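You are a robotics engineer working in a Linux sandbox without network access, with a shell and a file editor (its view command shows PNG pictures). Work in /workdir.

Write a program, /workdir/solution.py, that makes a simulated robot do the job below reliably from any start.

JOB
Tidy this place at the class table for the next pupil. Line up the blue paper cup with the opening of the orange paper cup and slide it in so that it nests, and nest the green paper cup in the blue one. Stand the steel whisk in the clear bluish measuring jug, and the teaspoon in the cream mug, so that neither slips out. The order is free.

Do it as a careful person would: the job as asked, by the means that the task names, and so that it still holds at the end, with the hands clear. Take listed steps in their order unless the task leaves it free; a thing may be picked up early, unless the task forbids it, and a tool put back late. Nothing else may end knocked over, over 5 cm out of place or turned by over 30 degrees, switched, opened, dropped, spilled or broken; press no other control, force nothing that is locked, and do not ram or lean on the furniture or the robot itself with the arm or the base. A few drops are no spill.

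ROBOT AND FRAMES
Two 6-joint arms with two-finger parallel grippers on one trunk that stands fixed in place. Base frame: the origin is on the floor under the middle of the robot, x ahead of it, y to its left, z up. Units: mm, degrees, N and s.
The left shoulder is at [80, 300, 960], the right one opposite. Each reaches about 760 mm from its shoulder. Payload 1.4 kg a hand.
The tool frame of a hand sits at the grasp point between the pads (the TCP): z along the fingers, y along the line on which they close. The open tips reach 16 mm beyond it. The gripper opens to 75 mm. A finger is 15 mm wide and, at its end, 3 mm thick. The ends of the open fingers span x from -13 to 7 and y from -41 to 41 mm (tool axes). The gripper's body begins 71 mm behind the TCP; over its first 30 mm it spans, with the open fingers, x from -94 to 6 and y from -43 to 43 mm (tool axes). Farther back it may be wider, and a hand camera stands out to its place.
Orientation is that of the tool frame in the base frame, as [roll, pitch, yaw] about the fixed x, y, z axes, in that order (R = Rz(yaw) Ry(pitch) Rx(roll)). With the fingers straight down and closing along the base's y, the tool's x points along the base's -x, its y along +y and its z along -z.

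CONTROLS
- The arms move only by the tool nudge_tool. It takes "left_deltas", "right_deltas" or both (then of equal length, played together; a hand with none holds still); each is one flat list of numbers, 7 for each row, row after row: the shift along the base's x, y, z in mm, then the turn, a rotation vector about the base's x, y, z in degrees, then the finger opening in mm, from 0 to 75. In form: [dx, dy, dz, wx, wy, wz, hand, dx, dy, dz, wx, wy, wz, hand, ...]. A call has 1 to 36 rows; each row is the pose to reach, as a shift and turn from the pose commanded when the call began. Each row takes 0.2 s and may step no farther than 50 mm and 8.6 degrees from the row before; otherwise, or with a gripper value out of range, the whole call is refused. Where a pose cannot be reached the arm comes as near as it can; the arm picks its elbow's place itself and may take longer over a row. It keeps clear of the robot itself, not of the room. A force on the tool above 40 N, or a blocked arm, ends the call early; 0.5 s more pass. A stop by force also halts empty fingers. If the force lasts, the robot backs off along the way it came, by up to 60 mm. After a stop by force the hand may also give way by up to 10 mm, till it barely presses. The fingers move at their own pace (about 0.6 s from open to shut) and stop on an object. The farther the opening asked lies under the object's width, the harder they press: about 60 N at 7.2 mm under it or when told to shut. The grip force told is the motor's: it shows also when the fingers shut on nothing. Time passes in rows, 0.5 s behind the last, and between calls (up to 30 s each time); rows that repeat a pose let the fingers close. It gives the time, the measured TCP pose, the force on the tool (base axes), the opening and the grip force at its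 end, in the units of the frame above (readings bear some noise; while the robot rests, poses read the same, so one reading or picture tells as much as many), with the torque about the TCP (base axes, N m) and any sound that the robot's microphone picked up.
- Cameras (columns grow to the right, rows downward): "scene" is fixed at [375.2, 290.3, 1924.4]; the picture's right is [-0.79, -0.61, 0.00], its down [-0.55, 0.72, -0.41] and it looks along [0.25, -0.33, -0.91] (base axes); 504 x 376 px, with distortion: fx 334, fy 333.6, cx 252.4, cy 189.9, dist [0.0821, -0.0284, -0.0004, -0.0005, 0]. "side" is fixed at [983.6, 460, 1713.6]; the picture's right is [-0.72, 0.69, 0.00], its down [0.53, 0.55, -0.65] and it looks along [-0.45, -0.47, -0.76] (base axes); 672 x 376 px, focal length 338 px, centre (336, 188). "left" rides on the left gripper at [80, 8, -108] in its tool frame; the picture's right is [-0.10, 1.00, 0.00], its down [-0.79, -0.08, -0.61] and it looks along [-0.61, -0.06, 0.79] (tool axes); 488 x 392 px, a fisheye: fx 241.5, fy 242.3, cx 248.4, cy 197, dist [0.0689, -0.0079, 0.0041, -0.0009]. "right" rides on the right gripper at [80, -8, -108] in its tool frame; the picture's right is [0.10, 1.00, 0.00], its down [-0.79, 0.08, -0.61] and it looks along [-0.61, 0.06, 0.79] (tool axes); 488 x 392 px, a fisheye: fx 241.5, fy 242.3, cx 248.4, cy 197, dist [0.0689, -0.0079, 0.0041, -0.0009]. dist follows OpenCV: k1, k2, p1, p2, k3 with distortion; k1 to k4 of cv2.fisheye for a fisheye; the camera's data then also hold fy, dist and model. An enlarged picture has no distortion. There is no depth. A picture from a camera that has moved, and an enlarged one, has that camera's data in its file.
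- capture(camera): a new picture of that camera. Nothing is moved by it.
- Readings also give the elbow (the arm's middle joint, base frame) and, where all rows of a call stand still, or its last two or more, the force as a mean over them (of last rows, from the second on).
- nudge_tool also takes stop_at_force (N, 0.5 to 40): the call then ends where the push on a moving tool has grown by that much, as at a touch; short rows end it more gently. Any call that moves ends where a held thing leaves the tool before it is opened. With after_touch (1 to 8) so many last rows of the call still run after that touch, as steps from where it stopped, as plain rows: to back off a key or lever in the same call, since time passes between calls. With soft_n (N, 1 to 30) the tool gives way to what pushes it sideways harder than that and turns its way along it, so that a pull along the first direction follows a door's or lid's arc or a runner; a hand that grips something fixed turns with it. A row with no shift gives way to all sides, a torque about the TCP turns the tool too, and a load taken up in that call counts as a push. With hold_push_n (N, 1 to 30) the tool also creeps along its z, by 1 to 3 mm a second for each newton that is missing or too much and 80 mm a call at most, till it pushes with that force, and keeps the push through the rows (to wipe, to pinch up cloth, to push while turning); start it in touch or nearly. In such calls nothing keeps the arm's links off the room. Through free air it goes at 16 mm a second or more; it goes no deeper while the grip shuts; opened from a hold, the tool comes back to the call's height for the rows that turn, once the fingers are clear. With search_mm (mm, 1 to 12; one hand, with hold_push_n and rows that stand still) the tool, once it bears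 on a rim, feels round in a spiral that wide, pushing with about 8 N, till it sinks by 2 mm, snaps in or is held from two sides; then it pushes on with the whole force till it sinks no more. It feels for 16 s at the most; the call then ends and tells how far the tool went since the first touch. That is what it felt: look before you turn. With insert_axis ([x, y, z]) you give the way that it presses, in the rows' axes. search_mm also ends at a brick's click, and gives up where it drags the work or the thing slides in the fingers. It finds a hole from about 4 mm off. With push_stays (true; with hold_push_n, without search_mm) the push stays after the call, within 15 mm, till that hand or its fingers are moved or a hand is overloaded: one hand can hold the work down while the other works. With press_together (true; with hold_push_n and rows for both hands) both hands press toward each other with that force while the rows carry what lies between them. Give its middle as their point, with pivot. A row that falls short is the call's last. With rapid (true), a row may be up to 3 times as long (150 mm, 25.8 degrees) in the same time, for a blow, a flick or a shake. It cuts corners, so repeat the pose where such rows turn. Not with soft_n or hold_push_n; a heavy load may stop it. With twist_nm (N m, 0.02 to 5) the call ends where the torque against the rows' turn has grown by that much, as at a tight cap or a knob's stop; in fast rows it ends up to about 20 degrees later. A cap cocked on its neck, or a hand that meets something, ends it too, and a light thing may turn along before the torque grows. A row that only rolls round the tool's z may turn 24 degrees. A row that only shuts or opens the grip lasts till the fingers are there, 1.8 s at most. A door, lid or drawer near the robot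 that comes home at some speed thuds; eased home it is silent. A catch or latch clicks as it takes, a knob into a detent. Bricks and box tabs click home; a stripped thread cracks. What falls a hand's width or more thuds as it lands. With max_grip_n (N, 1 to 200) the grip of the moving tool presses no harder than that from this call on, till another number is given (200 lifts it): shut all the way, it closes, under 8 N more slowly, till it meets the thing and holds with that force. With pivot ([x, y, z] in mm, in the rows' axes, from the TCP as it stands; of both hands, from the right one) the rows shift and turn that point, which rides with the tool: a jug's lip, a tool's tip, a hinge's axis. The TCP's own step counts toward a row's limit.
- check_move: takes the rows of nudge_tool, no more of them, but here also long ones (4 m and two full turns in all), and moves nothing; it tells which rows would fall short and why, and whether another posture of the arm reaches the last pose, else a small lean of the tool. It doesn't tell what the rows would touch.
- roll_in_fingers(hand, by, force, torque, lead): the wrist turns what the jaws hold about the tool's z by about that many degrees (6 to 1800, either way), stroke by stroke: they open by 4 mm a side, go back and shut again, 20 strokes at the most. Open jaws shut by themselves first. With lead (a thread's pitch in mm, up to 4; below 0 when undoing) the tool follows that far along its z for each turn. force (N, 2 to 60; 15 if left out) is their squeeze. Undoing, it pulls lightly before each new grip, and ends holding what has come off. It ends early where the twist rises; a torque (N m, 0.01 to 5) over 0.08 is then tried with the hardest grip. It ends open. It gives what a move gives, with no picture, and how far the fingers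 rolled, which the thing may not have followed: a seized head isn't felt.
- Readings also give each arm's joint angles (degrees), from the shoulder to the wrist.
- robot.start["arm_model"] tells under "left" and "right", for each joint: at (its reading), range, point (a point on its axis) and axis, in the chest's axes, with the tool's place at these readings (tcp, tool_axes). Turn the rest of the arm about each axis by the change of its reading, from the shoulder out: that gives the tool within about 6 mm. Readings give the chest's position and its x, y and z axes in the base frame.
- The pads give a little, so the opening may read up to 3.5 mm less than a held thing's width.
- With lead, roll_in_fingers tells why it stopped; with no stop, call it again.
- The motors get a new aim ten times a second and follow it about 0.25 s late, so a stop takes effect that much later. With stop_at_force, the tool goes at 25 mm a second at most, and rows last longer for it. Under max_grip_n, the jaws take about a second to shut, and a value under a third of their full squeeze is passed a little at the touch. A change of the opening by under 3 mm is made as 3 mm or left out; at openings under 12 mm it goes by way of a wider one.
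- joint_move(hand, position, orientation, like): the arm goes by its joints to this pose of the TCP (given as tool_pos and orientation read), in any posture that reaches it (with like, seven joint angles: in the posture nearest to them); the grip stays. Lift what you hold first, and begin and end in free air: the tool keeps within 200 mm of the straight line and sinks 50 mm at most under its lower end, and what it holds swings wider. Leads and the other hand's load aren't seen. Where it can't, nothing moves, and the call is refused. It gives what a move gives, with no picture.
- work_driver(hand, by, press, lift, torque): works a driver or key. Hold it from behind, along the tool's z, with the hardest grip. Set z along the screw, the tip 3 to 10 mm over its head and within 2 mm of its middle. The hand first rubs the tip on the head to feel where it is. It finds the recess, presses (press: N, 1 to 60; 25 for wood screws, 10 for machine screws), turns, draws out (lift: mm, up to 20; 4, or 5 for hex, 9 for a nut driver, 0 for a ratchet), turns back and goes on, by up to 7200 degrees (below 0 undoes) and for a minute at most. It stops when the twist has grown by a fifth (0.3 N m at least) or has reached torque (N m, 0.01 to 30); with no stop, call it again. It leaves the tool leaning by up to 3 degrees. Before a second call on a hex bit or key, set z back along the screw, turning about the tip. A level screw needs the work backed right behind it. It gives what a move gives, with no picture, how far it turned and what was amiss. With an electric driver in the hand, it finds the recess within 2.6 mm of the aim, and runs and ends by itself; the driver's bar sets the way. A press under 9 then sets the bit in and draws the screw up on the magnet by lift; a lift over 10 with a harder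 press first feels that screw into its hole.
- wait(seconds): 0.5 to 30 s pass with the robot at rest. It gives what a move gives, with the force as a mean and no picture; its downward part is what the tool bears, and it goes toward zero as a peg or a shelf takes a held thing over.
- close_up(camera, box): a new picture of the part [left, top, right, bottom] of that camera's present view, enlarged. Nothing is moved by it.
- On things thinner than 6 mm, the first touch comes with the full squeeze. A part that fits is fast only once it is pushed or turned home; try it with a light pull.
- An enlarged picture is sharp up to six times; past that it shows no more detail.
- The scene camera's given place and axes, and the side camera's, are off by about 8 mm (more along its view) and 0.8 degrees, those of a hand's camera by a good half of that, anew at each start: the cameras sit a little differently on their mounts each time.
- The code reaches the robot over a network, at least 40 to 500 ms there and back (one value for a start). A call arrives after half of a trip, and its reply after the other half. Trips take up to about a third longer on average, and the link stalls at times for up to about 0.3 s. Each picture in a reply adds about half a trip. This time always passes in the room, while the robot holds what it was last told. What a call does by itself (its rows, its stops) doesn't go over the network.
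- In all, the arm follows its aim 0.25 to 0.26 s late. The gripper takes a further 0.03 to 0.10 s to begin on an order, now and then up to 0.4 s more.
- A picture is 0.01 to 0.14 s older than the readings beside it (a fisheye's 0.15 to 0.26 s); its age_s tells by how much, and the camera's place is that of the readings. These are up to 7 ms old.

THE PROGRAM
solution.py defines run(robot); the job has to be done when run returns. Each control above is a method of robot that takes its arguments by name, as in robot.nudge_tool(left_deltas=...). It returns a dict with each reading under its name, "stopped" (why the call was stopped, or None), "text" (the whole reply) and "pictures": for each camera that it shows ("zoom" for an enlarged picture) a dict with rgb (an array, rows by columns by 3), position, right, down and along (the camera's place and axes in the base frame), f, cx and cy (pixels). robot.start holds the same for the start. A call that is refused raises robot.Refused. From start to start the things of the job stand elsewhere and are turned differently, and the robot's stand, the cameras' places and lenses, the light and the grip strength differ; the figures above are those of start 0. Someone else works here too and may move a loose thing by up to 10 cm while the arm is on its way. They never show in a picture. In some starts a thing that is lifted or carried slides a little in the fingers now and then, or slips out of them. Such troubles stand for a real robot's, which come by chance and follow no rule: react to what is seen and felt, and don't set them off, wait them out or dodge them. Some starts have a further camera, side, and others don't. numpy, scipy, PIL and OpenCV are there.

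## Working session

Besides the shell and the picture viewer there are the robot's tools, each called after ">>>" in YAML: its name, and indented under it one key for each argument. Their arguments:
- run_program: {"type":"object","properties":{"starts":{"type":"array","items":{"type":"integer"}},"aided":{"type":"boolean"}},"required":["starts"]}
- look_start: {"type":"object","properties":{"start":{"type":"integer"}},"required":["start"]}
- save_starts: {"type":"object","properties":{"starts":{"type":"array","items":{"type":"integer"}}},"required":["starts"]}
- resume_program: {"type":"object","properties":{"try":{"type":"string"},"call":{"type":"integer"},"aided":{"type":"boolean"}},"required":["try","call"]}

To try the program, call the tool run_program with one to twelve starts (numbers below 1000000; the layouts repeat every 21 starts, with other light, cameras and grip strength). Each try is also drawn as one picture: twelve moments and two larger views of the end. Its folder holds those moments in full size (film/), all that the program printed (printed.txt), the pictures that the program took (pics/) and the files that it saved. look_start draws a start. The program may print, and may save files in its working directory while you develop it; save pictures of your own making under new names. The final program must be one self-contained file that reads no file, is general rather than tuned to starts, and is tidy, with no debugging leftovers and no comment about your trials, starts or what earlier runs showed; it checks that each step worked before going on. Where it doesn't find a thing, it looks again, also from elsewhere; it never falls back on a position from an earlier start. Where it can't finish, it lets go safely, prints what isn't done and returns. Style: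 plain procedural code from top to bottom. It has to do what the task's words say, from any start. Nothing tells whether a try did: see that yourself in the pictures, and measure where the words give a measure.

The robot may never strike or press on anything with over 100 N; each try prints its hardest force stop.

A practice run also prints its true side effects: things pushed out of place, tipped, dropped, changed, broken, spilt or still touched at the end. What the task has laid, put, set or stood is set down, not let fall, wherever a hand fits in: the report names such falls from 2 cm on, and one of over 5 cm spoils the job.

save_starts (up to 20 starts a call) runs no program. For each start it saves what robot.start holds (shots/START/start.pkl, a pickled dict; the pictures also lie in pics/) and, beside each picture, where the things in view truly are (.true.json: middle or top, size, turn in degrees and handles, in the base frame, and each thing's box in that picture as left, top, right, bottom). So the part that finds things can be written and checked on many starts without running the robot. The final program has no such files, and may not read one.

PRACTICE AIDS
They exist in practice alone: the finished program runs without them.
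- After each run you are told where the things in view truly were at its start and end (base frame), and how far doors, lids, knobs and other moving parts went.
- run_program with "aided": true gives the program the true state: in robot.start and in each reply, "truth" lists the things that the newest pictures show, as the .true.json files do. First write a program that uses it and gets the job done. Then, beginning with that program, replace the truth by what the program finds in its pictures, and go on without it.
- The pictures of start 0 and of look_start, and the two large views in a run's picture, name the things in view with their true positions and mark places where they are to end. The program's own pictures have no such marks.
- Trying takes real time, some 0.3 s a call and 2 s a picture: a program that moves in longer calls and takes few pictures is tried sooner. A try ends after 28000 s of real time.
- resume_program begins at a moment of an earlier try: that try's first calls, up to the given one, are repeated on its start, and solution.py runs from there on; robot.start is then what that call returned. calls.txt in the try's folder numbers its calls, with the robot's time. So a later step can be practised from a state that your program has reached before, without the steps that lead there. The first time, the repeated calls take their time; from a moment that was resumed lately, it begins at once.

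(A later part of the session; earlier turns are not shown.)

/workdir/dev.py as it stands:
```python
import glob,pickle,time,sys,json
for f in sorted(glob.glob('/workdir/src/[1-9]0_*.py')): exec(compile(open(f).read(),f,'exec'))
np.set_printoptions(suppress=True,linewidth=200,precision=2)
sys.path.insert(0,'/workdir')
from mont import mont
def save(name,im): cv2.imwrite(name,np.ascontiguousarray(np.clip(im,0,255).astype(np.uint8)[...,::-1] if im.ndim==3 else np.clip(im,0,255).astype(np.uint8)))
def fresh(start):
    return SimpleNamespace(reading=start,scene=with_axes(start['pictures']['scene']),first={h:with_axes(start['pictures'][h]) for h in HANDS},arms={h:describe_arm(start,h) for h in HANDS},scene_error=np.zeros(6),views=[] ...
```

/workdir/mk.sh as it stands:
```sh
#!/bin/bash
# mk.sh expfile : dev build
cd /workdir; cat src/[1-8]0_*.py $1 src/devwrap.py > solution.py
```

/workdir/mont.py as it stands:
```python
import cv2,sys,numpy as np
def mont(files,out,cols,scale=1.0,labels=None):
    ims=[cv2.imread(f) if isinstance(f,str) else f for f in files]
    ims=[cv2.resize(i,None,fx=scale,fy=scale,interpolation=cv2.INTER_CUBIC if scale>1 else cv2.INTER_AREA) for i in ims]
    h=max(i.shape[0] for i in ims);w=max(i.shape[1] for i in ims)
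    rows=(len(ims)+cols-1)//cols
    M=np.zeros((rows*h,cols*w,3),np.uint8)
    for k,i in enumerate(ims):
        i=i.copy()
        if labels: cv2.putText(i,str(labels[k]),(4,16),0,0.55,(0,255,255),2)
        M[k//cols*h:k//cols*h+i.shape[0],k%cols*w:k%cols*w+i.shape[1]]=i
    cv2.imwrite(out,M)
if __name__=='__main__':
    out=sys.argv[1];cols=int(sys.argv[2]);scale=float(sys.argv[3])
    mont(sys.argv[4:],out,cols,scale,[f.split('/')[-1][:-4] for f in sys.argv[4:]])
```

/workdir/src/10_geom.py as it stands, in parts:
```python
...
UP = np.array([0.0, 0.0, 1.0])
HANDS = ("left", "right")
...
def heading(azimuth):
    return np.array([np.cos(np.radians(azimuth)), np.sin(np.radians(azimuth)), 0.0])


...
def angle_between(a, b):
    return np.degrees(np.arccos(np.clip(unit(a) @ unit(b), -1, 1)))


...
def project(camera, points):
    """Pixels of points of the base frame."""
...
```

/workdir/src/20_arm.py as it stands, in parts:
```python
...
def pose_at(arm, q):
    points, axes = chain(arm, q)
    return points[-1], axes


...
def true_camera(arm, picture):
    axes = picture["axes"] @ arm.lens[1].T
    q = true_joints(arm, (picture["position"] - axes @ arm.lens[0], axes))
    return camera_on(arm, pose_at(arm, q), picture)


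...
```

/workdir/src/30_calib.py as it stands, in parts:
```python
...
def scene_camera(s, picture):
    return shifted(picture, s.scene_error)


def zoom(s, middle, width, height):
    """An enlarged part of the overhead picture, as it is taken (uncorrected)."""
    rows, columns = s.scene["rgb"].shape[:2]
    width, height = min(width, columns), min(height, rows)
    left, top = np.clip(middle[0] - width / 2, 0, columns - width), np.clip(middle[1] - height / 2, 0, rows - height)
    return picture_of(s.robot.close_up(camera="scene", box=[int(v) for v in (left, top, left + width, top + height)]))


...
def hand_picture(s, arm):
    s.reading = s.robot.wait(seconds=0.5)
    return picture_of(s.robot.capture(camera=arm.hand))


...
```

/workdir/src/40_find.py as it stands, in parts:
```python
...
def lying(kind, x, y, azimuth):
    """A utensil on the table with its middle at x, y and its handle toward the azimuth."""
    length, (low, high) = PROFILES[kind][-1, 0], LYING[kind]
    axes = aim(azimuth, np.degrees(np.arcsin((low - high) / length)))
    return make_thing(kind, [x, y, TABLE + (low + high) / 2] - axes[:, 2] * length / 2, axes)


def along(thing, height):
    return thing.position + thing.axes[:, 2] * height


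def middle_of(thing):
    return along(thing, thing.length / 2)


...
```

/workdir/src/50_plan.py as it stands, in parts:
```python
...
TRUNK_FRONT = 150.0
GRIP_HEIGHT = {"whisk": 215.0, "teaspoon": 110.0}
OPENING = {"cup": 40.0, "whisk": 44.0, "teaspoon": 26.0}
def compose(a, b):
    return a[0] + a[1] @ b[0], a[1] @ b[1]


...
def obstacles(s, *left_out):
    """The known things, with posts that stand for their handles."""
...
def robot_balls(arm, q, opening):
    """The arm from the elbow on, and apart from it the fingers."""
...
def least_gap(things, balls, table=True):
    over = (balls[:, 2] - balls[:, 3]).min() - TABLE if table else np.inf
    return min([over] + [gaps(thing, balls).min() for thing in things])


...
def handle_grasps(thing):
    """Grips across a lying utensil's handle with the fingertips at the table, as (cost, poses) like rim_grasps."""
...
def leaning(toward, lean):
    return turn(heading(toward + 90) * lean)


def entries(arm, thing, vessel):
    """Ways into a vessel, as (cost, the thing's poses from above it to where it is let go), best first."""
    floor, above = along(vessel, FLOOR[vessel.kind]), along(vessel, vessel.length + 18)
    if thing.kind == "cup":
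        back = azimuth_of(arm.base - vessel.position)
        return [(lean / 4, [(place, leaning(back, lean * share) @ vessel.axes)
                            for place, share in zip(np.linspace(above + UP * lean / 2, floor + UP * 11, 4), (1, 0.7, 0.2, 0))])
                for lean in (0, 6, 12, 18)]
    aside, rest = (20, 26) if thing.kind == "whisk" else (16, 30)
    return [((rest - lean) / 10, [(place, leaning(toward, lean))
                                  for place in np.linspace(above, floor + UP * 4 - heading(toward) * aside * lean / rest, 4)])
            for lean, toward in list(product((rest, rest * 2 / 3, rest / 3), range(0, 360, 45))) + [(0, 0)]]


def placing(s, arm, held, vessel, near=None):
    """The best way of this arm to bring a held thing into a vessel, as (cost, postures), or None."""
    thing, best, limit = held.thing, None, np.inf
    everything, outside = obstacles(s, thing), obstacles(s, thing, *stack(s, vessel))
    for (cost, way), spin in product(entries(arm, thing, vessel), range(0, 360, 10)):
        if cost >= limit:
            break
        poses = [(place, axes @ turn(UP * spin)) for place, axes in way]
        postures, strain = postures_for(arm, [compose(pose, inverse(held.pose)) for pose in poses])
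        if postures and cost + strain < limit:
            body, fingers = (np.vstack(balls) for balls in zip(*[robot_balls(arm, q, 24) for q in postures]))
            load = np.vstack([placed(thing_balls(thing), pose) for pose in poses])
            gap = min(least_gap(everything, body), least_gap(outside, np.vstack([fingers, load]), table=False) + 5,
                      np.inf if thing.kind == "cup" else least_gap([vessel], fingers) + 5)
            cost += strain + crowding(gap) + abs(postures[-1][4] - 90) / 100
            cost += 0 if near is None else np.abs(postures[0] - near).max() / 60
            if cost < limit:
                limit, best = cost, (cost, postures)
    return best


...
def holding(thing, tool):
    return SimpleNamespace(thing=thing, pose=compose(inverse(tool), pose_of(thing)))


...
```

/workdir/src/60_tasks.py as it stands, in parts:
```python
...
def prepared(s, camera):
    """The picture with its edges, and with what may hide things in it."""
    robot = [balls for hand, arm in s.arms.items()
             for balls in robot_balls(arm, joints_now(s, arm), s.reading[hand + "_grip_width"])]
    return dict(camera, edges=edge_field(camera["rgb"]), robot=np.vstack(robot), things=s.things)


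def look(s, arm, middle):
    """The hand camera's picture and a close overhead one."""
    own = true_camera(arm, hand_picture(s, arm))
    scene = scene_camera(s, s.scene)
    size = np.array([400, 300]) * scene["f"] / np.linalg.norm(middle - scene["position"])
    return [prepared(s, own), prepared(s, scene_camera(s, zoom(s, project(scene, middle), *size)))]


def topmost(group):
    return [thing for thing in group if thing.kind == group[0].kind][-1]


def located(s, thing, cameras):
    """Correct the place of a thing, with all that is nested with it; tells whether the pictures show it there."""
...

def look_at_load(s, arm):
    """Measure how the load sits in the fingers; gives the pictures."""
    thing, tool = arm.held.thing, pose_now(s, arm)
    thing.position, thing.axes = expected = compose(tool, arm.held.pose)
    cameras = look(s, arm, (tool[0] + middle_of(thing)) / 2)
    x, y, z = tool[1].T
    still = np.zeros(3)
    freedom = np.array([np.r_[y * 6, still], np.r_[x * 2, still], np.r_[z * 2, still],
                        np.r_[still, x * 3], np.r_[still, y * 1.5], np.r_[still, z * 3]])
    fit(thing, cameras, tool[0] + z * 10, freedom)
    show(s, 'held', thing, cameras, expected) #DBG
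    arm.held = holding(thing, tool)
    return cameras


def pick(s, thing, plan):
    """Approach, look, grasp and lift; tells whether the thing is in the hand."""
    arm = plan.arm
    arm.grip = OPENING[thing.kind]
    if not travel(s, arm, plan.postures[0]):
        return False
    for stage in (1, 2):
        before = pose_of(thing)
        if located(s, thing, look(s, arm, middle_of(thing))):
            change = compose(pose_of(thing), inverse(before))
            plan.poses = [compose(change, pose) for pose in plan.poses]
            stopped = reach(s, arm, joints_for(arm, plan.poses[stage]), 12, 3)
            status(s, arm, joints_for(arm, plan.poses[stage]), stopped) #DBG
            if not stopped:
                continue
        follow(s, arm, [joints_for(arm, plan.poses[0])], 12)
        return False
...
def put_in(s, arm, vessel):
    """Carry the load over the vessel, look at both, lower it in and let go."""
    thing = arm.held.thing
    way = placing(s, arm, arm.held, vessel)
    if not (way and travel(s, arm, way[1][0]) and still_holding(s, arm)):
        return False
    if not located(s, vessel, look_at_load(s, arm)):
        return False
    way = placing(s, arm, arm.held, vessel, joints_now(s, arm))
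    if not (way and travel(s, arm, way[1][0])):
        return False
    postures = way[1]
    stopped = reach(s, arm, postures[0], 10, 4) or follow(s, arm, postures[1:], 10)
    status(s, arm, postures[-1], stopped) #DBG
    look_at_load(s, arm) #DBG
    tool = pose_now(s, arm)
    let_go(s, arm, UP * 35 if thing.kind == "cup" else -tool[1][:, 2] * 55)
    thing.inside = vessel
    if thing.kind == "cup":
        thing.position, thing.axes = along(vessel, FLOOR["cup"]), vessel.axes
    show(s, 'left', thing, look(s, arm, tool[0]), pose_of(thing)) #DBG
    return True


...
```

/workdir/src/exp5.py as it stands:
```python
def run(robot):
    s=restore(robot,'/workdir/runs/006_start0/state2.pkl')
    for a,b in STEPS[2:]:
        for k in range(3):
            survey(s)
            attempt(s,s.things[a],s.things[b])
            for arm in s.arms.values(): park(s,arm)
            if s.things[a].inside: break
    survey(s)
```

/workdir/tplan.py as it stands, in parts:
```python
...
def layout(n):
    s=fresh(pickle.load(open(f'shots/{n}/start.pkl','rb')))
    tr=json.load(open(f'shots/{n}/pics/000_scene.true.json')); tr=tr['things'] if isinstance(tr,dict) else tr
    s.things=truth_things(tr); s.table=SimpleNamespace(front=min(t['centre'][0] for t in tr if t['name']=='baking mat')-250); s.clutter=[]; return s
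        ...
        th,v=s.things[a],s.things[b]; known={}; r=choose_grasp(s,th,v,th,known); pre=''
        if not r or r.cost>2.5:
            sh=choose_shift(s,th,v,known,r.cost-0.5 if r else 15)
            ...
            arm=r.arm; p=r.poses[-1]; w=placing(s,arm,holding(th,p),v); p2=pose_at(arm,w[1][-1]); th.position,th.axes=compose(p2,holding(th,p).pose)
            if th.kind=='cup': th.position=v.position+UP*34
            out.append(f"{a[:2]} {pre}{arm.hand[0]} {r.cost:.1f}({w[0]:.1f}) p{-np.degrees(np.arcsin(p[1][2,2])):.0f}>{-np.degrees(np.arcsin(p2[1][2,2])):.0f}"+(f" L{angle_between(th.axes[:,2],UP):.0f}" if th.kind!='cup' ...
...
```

```bash
cd /workdir && python3 - <<'E'
p='src/50_plan.py'; t=open(p).read()
t=t.replace('"teaspoon": 110.0','"teaspoon": 88.0')
a=t.index('    aside, rest = '); b=t.index('def placing(')
t=t[:a]+'''    aside, rest = (20, 26) if thing.kind == "whisk" else (16, 30)
    leans = list(product((rest, rest * 2 / 3, rest / 3), range(0, 360, 45))) + [(0, 0)]
    ways = [((rest - lean) / 12 + (height - 4) / 10,
             [(place, leaning(toward, lean))
              for place in np.linspace(above, floor + UP * height - heading(toward) * aside * lean / rest, 4)])
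            for (lean, toward), height in product(leans, (4, 12))]
    return sorted(ways, key=lambda way: way[0])


'''+t[b:]
open(p,'w').write(t)
E
sed -i 's/if not r or r.cost>2.5:/if not r or r.cost>2.5 and th.kind!="cup":/; s/th.position=v.position+UP\*34/th.position=v.position+UP*34; th.inside=v/' tplan.py
export OMP_NUM_THREADS=1; (python3 tplan.py 0 10 > v/p0.txt 2>&1 & python3 tplan.py 10 20 > v/p1.txt 2>&1; wait); cat v/p0.txt v/p1.txt | cut -d'|' -f3-
```

```text
 te [4.2 l 0.3+0.0] l 3.1(2.7) p82>6 L30 | wh [99.0 r 0.0+0.0] r 0.0(0.0) p90>1 L26 15
 te [99.0 r 1.3+0.0] r 2.6(1.6) p85>16 L20 | wh r 1.2(0.2) p80>-8 L26 10
 te l 4.1(2.8) p81>6 L30 | wh r 1.0(0.0) p80>-18 L26 11
 te l 3.3(2.4) p82>17 L30 | wh r 0.0(0.0) p90>1 L26 3
 te [99.0 r 1.3+0.0] r 2.5(1.5) p85>16 L20 | wh r 1.1(0.1) p80>-8 L26 9
/workdir/tplan.py:29: RuntimeWarning: invalid value encountered in arcsin
  out.append(f"{a[:2]} {pre}{arm.hand[0]} {r.cost:.1f}({w[0]:.1f}) p{-np.degrees(np.arcsin(p[1][2,2])):.0f}>{-np.degrees(np.arcsin(p2[1][2,2])):.0f}"+(f" L{angle_between(th.axes[:,2],UP):.0f}" if th.kind!='cup' else ''))
 te r 2.7(2.7) pnan>6 L30 | wh r 0.0(0.0) p90>1 L26 5
 te [99.0 r 1.3+0.0] r 3.3(2.9) p74>10 L30 | wh r 1.6(0.3) p77>-24 L26 12
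 te [99.0 r 1.3+0.0] r 3.3(2.9) p74>10 L30 | wh r 1.6(0.3) p77>-24 L26 12
 te [99.0 l 1.0+0.0] l 5.7(4.7) p85>4 L30 | wh r 0.8(0.1) p74>-27 L26 11
 te l 3.6(2.6) p82>7 L20 | wh r 0.0(0.0) p90>-18 L26 4
 te [5.0 l 1.3+0.0] r 1.8(1.5) p82>24 L20 | wh r 0.7(0.4) p82>-4 L26 14
 te [99.0 r 1.7+0.0] l 3.4(2.4) p66>15 L30 | wh r 2.5(0.3) p77>-24 L26 17
 te [99.0 r 0.7+0.0] l 4.6(3.2) p81>9 L30 | wh [4.8 r 0.0+0.0] r 0.0(0.0) p90>-18 L26 19
 te [99.0 r 1.3+0.0] r 2.6(1.6) p85>16 L20 | wh r 1.2(0.2) p80>-8 L26 10
 te [5.0 l 1.7+0.0] r 1.7(1.4) p82>24 L20 | wh r 1.2(0.2) p80>-8 L26 13
 te l 3.1(2.5) p82>8 L20 | wh r 0.5(0.2) p82>-24 L26 4
 te [99.0 r 1.3+0.0] r 2.9(2.6) p82>8 L20 | wh r 0.0(0.0) p90>1 L26 14
 te [5.0 l 1.7+0.0] r 1.7(1.4) p82>24 L20 | wh r 1.2(0.2) p80>-8 L26 13
 te l 4.0(3.7) p82>4 L30 | wh r 0.2(0.2) p90>-12 L26 17
 te [99.0 r 2.0+0.0] r 4.1(2.8) p81>6 L30 | wh r 0.9(0.2) p74>-27 L26 11
```

```bash
cd /workdir && sed -i 's/"teaspoon": 88.0/"teaspoon": 95.0/' src/50_plan.py && cat > t.py <<'E'
import sys; sys.argv=['',0,0]
exec(open('tplan.py').read())
for n in (0,2,6,8,12,18):
    s=layout(n); th,v=s.things['teaspoon'],s.things['mug']
    s.things['blue cup'].position=s.things['orange cup'].position+UP*34; s.things['green cup'].position=s.things['orange cup'].position+UP*68
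    print(n,v.position,v.handle,s.things['orange cup'].position)
    for hand in HANDS:
      arm=s.arms[hand]; L=lying('teaspoon',450,0,0); out=''
      for c,poses in list(handle_grasps(L))[::6][3:10]:
        held=SimpleNamespace(thing=th,pose=holding(L,poses[-1]).pose); w=placing(s,arm,held,v)
        if w:
            body,fingers=(np.vstack(b) for b in zip(*[robot_balls(arm,q,24) for q in w[1]]))
            p=compose(pose_at(arm,w[1][-1]),held.pose)
            out+=f" |{np.degrees(np.arcsin(held.pose[1][2,2])):.0f}: {w[0]:.1f} T{least_gap([],body):.0f} O{least_gap(obstacles(s,th),body,False):.0f} F{least_gap([v],fingers):.0f} L{angle_between(p[1][:,2],UP):.0f} h{p[0][2]-861:.0f}"
      print('  ',hand[0],out)
E
export OMP_NUM_THREADS=1; python3 t.py
```

```text
0 [721.71 -83.79 851.  ] 31.0 [650.  98. 851.]
   l  |4: 3.9 T1 O14 F0 L30 h12 |-4: 2.3 T9 O12 F0 L30 h4 |-12: 2.4 T8 O4 F0 L30 h4 |-20: 2.5 T11 O31 F7 L20 h12 |-28: 1.8 T20 O26 F9 L20 h12
   r  |20: 2.5 T5 O19 F-2 L30 h4 |12: 1.7 T18 O34 F11 L20 h12 |4: 2.2 T9 O38 F-1 L30 h4 |-4: 1.7 T28 O40 F12 L10 h4 |-12: 1.7 T41 O31 F11 L10 h4 |-20: 1.9 T19 O34 F1 L30 h4 |-28: 1.7 T43 O33 F10 L10 h4
2 [743.66  -7.07 851.  ] -95.0 [712. 145. 851.]
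   l  |12: 4.7 T1 O24 F4 L20 h12 |4: 3.2 T6 O44 F-0 L30 h12 |-4: 2.2 T9 O9 F0 L30 h4 |-12: 2.0 T14 O42 F0 L30 h4 |-20: 2.0 T19 O60 F1 L30 h4 |-28: 1.9 T19 O71 F10 L20 h12
   r  |12: 3.3 T4 O4 F-2 L30 h12 |4: 3.2 T6 O44 F-0 L30 h12 |-4: 2.2 T9 O12 F0 L30 h4 |-12: 2.1 T14 O43 F0 L30 h4 |-20: 1.9 T26 O6 F1 L30 h4 |-28: 1.9 T20 O25 F9 L20 h12
6 [721. -80. 851.] 180.0 [652.  50. 851.]
   l  |-4: 4.5 T7 O5 F11 L10 h12 |-12: 2.8 T1 O22 F0 L30 h4 |-20: 3.6 T8 O6 F7 L20 h12 |-28: 2.1 T22 O21 F9 L20 h12
   r  |20: 2.5 T5 O10 F-2 L30 h4 |12: 1.7 T18 O17 F11 L20 h12 |4: 2.2 T9 O11 F-1 L30 h4 |-4: 1.7 T28 O21 F12 L10 h4 |-12: 1.7 T41 O25 F11 L10 h4 |-20: 1.9 T19 O6 F1 L30 h4 |-28: 1.7 T43 O22 F10 L10 h4
8 [758.36  15.27 851.  ] 156.0 [684. 149. 851.]
   l  |4: 3.2 T6 O5 F-0 L30 h12 |-4: 3.7 T9 O10 F12 L10 h12 |-12: 2.6 T19 O20 F5 L20 h12 |-20: 1.9 T19 O31 F1 L30 h4 |-28: 1.9 T19 O37 F10 L20 h12
   r  |4: 4.0 T1 O42 F0 L30 h12 |-4: 2.6 T3 O34 F0 L30 h4 |-12: 2.0 T8 O49 F0 L30 h4 |-20: 2.4 T7 O37 F0 L30 h4 |-28: 1.9 T20 O67 F9 L20 h12
12 [719.92  84.33 851.  ] -26.0 [602. 100. 851.]
   l  |12: 5.9 T4 O8 F5 L20 h12 |4: 5.0 T1 O0 F5 L10 h4 |-4: 3.5 T9 O12 F0 L30 h4 |-12: 4.3 T11 O20 F13 L10 h12 |-20: 2.9 T11 O17 F7 L20 h12 |-28: 2.3 T8 O19 F0 L30 h4
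   r  |-12: 3.2 T3 O8 F-0 L30 h12 |-20: 1.9 T13 O14 F0 L30 h4 |-28: 2.1 T19 O23 F10 L20 h12
18 [697.33 -37.05 851.  ] -94.0 [560. 102. 851.]
   l  |20: 3.8 T2 O15 F-3 L30 h12 |12: 2.8 T1 O13 F-3 L30 h4 |4: 2.7 T17 O19 F17 L10 h12 |-4: 2.3 T20 O13 F8 L10 h4 |-12: 2.3 T34 O8 F-0 L30 h4 |-20: 2.0 T19 O6 F1 L30 h4 |-28: 2.0 T19 O36 F10 L20 h12
   r  |20: 2.5 T5 O19 F-2 L30 h4 |12: 1.7 T17 O28 F10 L20 h12 |4: 1.8 T36 O24 F9 L20 h12 |-4: 1.7 T29 O28 F13 L10 h4 |-12: 1.7 T39 O34 F10 L10 h4 |-20: 1.9 T33 O24 F1 L30 h4 |-28: 1.7 T44 O27 F10 L10 h4
```

```bash
cd /workdir && python3 - <<'E'
p='src/50_plan.py'; t=open(p).read()
t=t.replace('''aside, rest = (20, 26) if thing.kind == "whisk" else (16, 30)''','''aside, rest, care = (20, 26, 0.1) if thing.kind == "whisk" else (13, 24, 0.02)''').replace("((rest - lean) / 12 + (height - 4) / 10,","((rest - lean) * care + (height - 4) / 10,")
open(p,'w').write(t)
p='src/60_tasks.py'; t=open(p).read()
a=t.index('def look(s'); b=t.index('def topmost(')
t=t[:a]+'''def look(s, arm, *things):
    """The hand camera's picture, and a close overhead one of these things."""
    own = true_camera(arm, hand_picture(s, arm))
    scene = scene_camera(s, s.scene)
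    pixels = project(scene, [along(thing, height) for thing in things for height in (0, thing.length)])
    low, high = pixels.min(0), pixels.max(0)
    size = np.array([4, 3]) * max(((high - low + 50) / [4, 3]).max(), scene["f"] / 10)
    return [prepared(s, own), prepared(s, scene_camera(s, zoom(s, (low + high) / 2, *size)))]


'''+t[b:]
t=t.replace("def look_at_load(s, arm):","def look_at_load(s, arm, *others):").replace("look(s, arm, (tool[0] + middle_of(thing)) / 2)","look(s, arm, thing, *others)")
t=t.replace("look(s, arm, middle_of(thing))","look(s, arm, thing)").replace("located(s, vessel, look_at_load(s, arm))","located(s, vessel, look_at_load(s, arm, vessel))").replace("look(s, arm, tool[0])","look(s, arm, thing, vessel)").replace("    look_at_load(s, arm) #DBG","    look_at_load(s, arm, vessel) #DBG")
open(p,'w').write(t)
E
./mk.sh src/exp5.py
```

```text
(no output)
```

>>> resume_program:
  try: "006_start0"
  call: 49
  aided: true

```text
start 0: the program ran to its end; ended at 337 s after 172 calls; force stops 0; side effects: none; picture: runs/016_start0/film.png
truly, at the start (base frame, mm): paper cup middle [519.0, 199.0, 902.0], turned -97.0 degrees; paper cup middle [650.0, 98.0, 902.0], turned 20.0 degrees; paper cup middle [732.0, 290.0, 902.0], turned -148.0 degrees; whisk middle [435.0, -214.0, 877.0], turned 48.0 degrees; measuring jug middle [692.0, -283.0, 924.0], turned 127.0 degrees; teaspoon middle [417.0, 49.0, 857.0], turned -71.0 degrees; mug middle [738.0, -74.0, 899.0], turned 31.0 degrees; lidded tub middle [660.0, 540.0, 884.0], turned -164.0 degrees; lidded tub lid middle [660.0, 540.0, 916.0], turned -164.0 degrees; baking mat middle [650.0, 553.0, 851.0], its own corners [[400.0, 898.0, 851.0], [400.0, 208.0, 851.0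], [900.0, 208.0, 851.0], [900.0, 898.0, 851.0]], 100% lying open; baking mat middle [655.0, -155.0, 851.0], its own corners [[405.0, 185.0, 851.0], [405.0, -495.0, 851.0], [905.0, -495.0, 851.0], [905.0, 185.0, 851.0]], 100% lying open; sealed glove box middle [470.0, -330.0, 512.0], turned -85.0 degrees
truly, at the end (base frame, mm): paper cup middle [519.0, 199.0, 902.0], turned -97.0 degrees; paper cup middle [647.0, 95.0, 902.0], turned 20.0 degrees; paper cup middle [732.0, 290.0, 902.0], turned -148.0 degrees; whisk middle [696.0, -328.0, 980.0], turned 87.0 degrees; measuring jug middle [692.0, -283.0, 924.0], turned 127.0 degrees; teaspoon middle [740.0, -70.0, 923.0], turned -139.0 degrees; mug middle [738.0, -74.0, 899.0], turned 31.0 degrees
```

```bash
cd /workdir && grep -v '    ~' runs/016_start0/log.txt | cut -c1-200; tail -7 runs/016_start0/log.txt | cut -c1-200; ls runs/016_start0/*.jpg | xargs -n1 basename | tr '\n' ' '
```

```text
SURVEY c10 unseen [] clutter []
PLAN teaspoon (np.float64(4.5), 'right') (0.3, 'left', array([395.8,  13.4, 869.7]))
 [1] c16 located teaspoon mv [-1.6  1.1 -0. ] 0.3d L0.91 [1.  0.8 1.2 0.8 1.3 0.9 1.3] [] T[ 0 -3 -1] z857 t8/94
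   c18 t131 err [-0.4  1.4  0.1] 0.4 F [ 0.   0.4 -1.2] w 26.4 0.1 
 [2] c21 located teaspoon mv [-1.2  1.7 -0. ] 0.1d L0.87 [1.1 0.9 0.9 0.4 1.4 1.1 0.8] [] T[ 1 -5 -1] z857 t8/94
   c22 t135 err [-1.6 -1.2  0.3] 0.1 F [ 0.8 -0.7  1.8] w 26.4 0.1 
   c23 t136 err [-0.7  0.2 -0.4] 0.2 F [ 1.6 -1.   7.2] w 26.4 0.1 pressed
   c25 t140 err [ 1.  -0.3  0.4] 0.6 F [-0.9  0.2 -0.5] w 6.6 52.7 closed
 [3] c29 held teaspoon mv [ 1.5 -1.9 -1. ] 2.5d L1.23 [1.2 1.4 1.2] [] T[ 0 -4  1] z884 t17/91
   c32 t150 err [-0.  -0.5 -0.3] 0.1 F [ 0.7 -0.9  4. ] w 6.6 52.2 down
SURVEY c46 unseen [] clutter []
PLAN teaspoon (np.float64(0.8), 'right') None
 [4] c51 located teaspoon mv [-2.  -3.8 -0. ] 5.0d L1.12 [1.  1.3 1.2 1.4 1.4 0.8 1.2] [1.1 1.2 1.  1.3 1.2 0.9] T[1 2 0] z858 t17/94
   c52 t181 err [-1.2 -0.9 -0.9] 0.2 F [3.3 4.7 1.8] w 26.1 0.1 
 [5] c55 located teaspoon mv [ 2.6  2.1 -0. ] 4.7d L1.18 [1.1 1.3 1.3 1.4 1.2 1.2 0.5] [1.2 0.7 1.2 1.3 1.3 1.4] T[-1  0  0] z858 t17/94
   c56 t185 err [ 0.5  1.  -1. ] 0.1 F [-2.5 -4.2 -0.6] w 26.1 0.2 
   c57 t186 err [ 2.9  2.4 -2.3] 1.4 F [-0.8  1.4  4.4] w 26.1 0.1 pressed
   c59 t190 err [ 4.6  3.7 -1.9] 2.0 F [-0.4 -1.1  0.3] w 6.6 39.9 closed
 [6] c63 held teaspoon mv [ 2.5  4.3 -3.1] 0.6d L1.06 [1.1 1.2 1.4 1.2 1.3 0.9] [1.3 0.9 0.8 1.3 1. ] T[0 0 1] z884 t7/92
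 [7] c69 held teaspoon mv [ 1.9  0.3 -1.5] 4.3d L0.80 [1.2 1.3 1.2 1.5 1.4 1.4] [1.3 0.5 0.7 0.8 0.7 0.8 0.9] T[-3 -1  1] z1034 t91/6
 [8] c69 located mug mv [ 0.4 -0.3  0. ] 0.0d L1.10 [] [1.1 1.5 1.  1.  1.1 1.  1.5 1.4 1.3 1.3 1.5] T[-4  0  0] z899 t0/0
   c74 t214 err [-2.2 -0.8 -2.8] 0.8 F [-2.  -0.7  0.5] w 6.6 40.2 
 [9] c77 held teaspoon mv [ 2.5 -1.   0.6] 1.9d L0.78 [1.3] [1.3 1.4 0.5 0.9 0.4] T[-5  1  1] z933 t86/8
 [10] c83 left teaspoon mv [-0.  0. -0.] 0.0d L0.07 [0.2 0.  0.2] [ 0.2  0.6  0.1 -0.2 -0.2  0.1] T[11 13 -9] z923 t69/8
SURVEY c95 unseen [] clutter []
PLAN whisk (np.float64(3.9), 'right') (0.0, 'right', array([ 443.3, -301.8,  870. ]))
 [11] c99 located whisk mv [0.8 0.2 0. ] 2.2d L0.94 [0.6 0.7 1.2 0.9 1.5 1.2 0.4 1. ] [1.  0.9 1.3 1.2 1.2 1.2] T[-1 -1  7] z877 t1/94
   c100 t246 err [-0.1  0.4 -1.6] 0.2 F [-0.8  0.5  2. ] w 43.5 0.2 
 [12] c103 located whisk mv [ 2.5 -0.2  0. ] 0.7d L0.87 [0.2 0.9 0.7 1.3 1.1 0.6 1.3] [1.1 1.  1.3 0.8] T[-3  0  7] z877 t1/94
   c104 t249 err [ 0.1  0.1 -2.2] 0.1 F [-1.6  0.9  1.4] w 43.5 0.0 
   c105 t252 err [ 0.7 -0.4 -2.3] 0.2 F [-0.4  0.3  2.6] w 19.8 41.0 closed
 [13] c109 held whisk mv [1.8 0.4 1.9] 2.4d L0.86 [0.6 1.2 1.1 0.8 1.3] [ 1.1  0.9  1.1  1.  -0.3] T[-3 -3  5] z905 t1/96
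   c112 t261 err [-1.9  0.1 -2.3] 0.2 F [-0.3 -0.2  2.1] w 19.8 41.3 down
SURVEY c126 unseen [] clutter []
PLAN whisk (np.float64(0.5), 'right') None
 [14] c130 located whisk mv [1.  0.8 0. ] 1.9d L0.94 [0.9 0.7 1.3 1.3 1.3 0.5] [1.  0.9 1.2 1.2 0.9 1.2 1.1] T[-1 -1  7] z877 t2/94
   c131 t288 err [-0.8  1.  -0.9] 0.4 F [-0.1 -0.4  1.8] w 43.8 0.1 
 [15] c134 located whisk mv [0.1 0.2 0. ] 0.0d L1.04 [ 1.5  1.3  1.2 -0.2] [1.1 0.9 1.1 1.3 0.9 1.3 1. ] T[-1 -1  7] z877 t2/94
   c135 t292 err [-0.4 -0.1 -1.9] 0.1 F [0.5 0.1 2.9] w 43.5 0.0 
   c136 t294 err [ 1.4 -0.2 -2. ] 0.4 F [ 2.1 -1.1  3.7] w 19.5 41.7 closed
 [16] c140 held whisk mv [1.  0.1 2.7] 0.6d L0.90 [1.1 0.9 1.3 0.1] [0.7 0.9 1.1 1.3 0.8 1.  1.2] T[-1 -1  4] z904 t4/94
 [17] c146 held whisk mv [ 1.6 -0.7  0.3] 2.1d L0.78 [0.9 1.2 0.8 0.1] [1.4 0.5 1.1 1.3 1.4 0.8 0.4 0.8] T[-6 -1 -1] z1130 t87/25
 [18] c146 located jug mv [ 1.  -0.7  0. ] 0.0d L1.17 [] [1.2 1.1 1.3 1.5 0.7 1.5 1.2] T[-2  0  0] z924 t0/0
   c152 t319 err [-0.4  1.8 -6.7] 1.0 F [0.3 0.1 2.2] w 19.5 41.1 
 [19] c155 held whisk mv [ 0.1  0.5 -0.1] 1.4d L0.93 [ 0.9  1.1  1.1 -0.4] [0.8 0.5 1.2 1.  1.2 1.2 0.9 0.9] T[-6 -2  0] z984 t87/27
 [20] c161 left whisk mv [-0.  0.  0.] 0.0d L0.54 [1.1 0.6 0.6 0.7 0.8 0.6] [ 0.5  0.5  0.9  0.1  1.4  0.9 -0.4 -0.1] T[-5  7 -4] z980 t82/27
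SURVEY c172 unseen [] clutter []
 [20] c161 left whisk mv [-0.  0.  0.] 0.0d L0.54 [1.1 0.6 0.6 0.7 0.8 0.6] [ 0.5  0.5  0.9  0.1  1.4  0.9 -0.4 -0.1] T[-5  7 -4] z980 t82/27
    ~ c172 located cup mv [-0.   0.2  0. ] 0.0d L1.50 T[-2 -1  0] z902 t0/0
    ~ c172 located cup mv [0. 0. 0.] 0.0d L1.30 T[-2 -1  0] z902 t0/0
    ~ c172 located cup mv [ 0. -0.  0.] 0.0d L1.27 T[-2 -1  0] z902 t0/0
    ~ c172 located jug mv [-0.9  0.5  0. ] 0.0d L1.12 T[-1 -1  0] z924 t0/0
    ~ c172 located mug mv [-0. -0.  0.] 0.0d L1.06 T[-3  0  0] z899 t0/0
SURVEY c172 unseen [] clutter []
look01_located.jpg look02_located.jpg look03_held.jpg look04_located.jpg look05_located.jpg look06_held.jpg look07_held.jpg look08_located.jpg look09_held.jpg look10_left.jpg look11_located.jpg look12_located.jpg look13_held.jpg look14_located.jpg look15_located.jpg look16_held.jpg look17_held.jpg look18_located.jpg look19_held.jpg look20_left.jpg 
```

```bash
cd /workdir && python3 mont.py v/a.jpg 2 1.0 runs/016_start0/look{09,10,19,20}*.jpg; ls runs/016_start0/film
```

```text
00_85s.png
01_123s.png
02_138s.png
03_145s.png
04_163s.png
05_185s.png
06_210s.png
07_233s.png
08_259s.png
09_273s.png
10_304s.png
11_337s.png
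```

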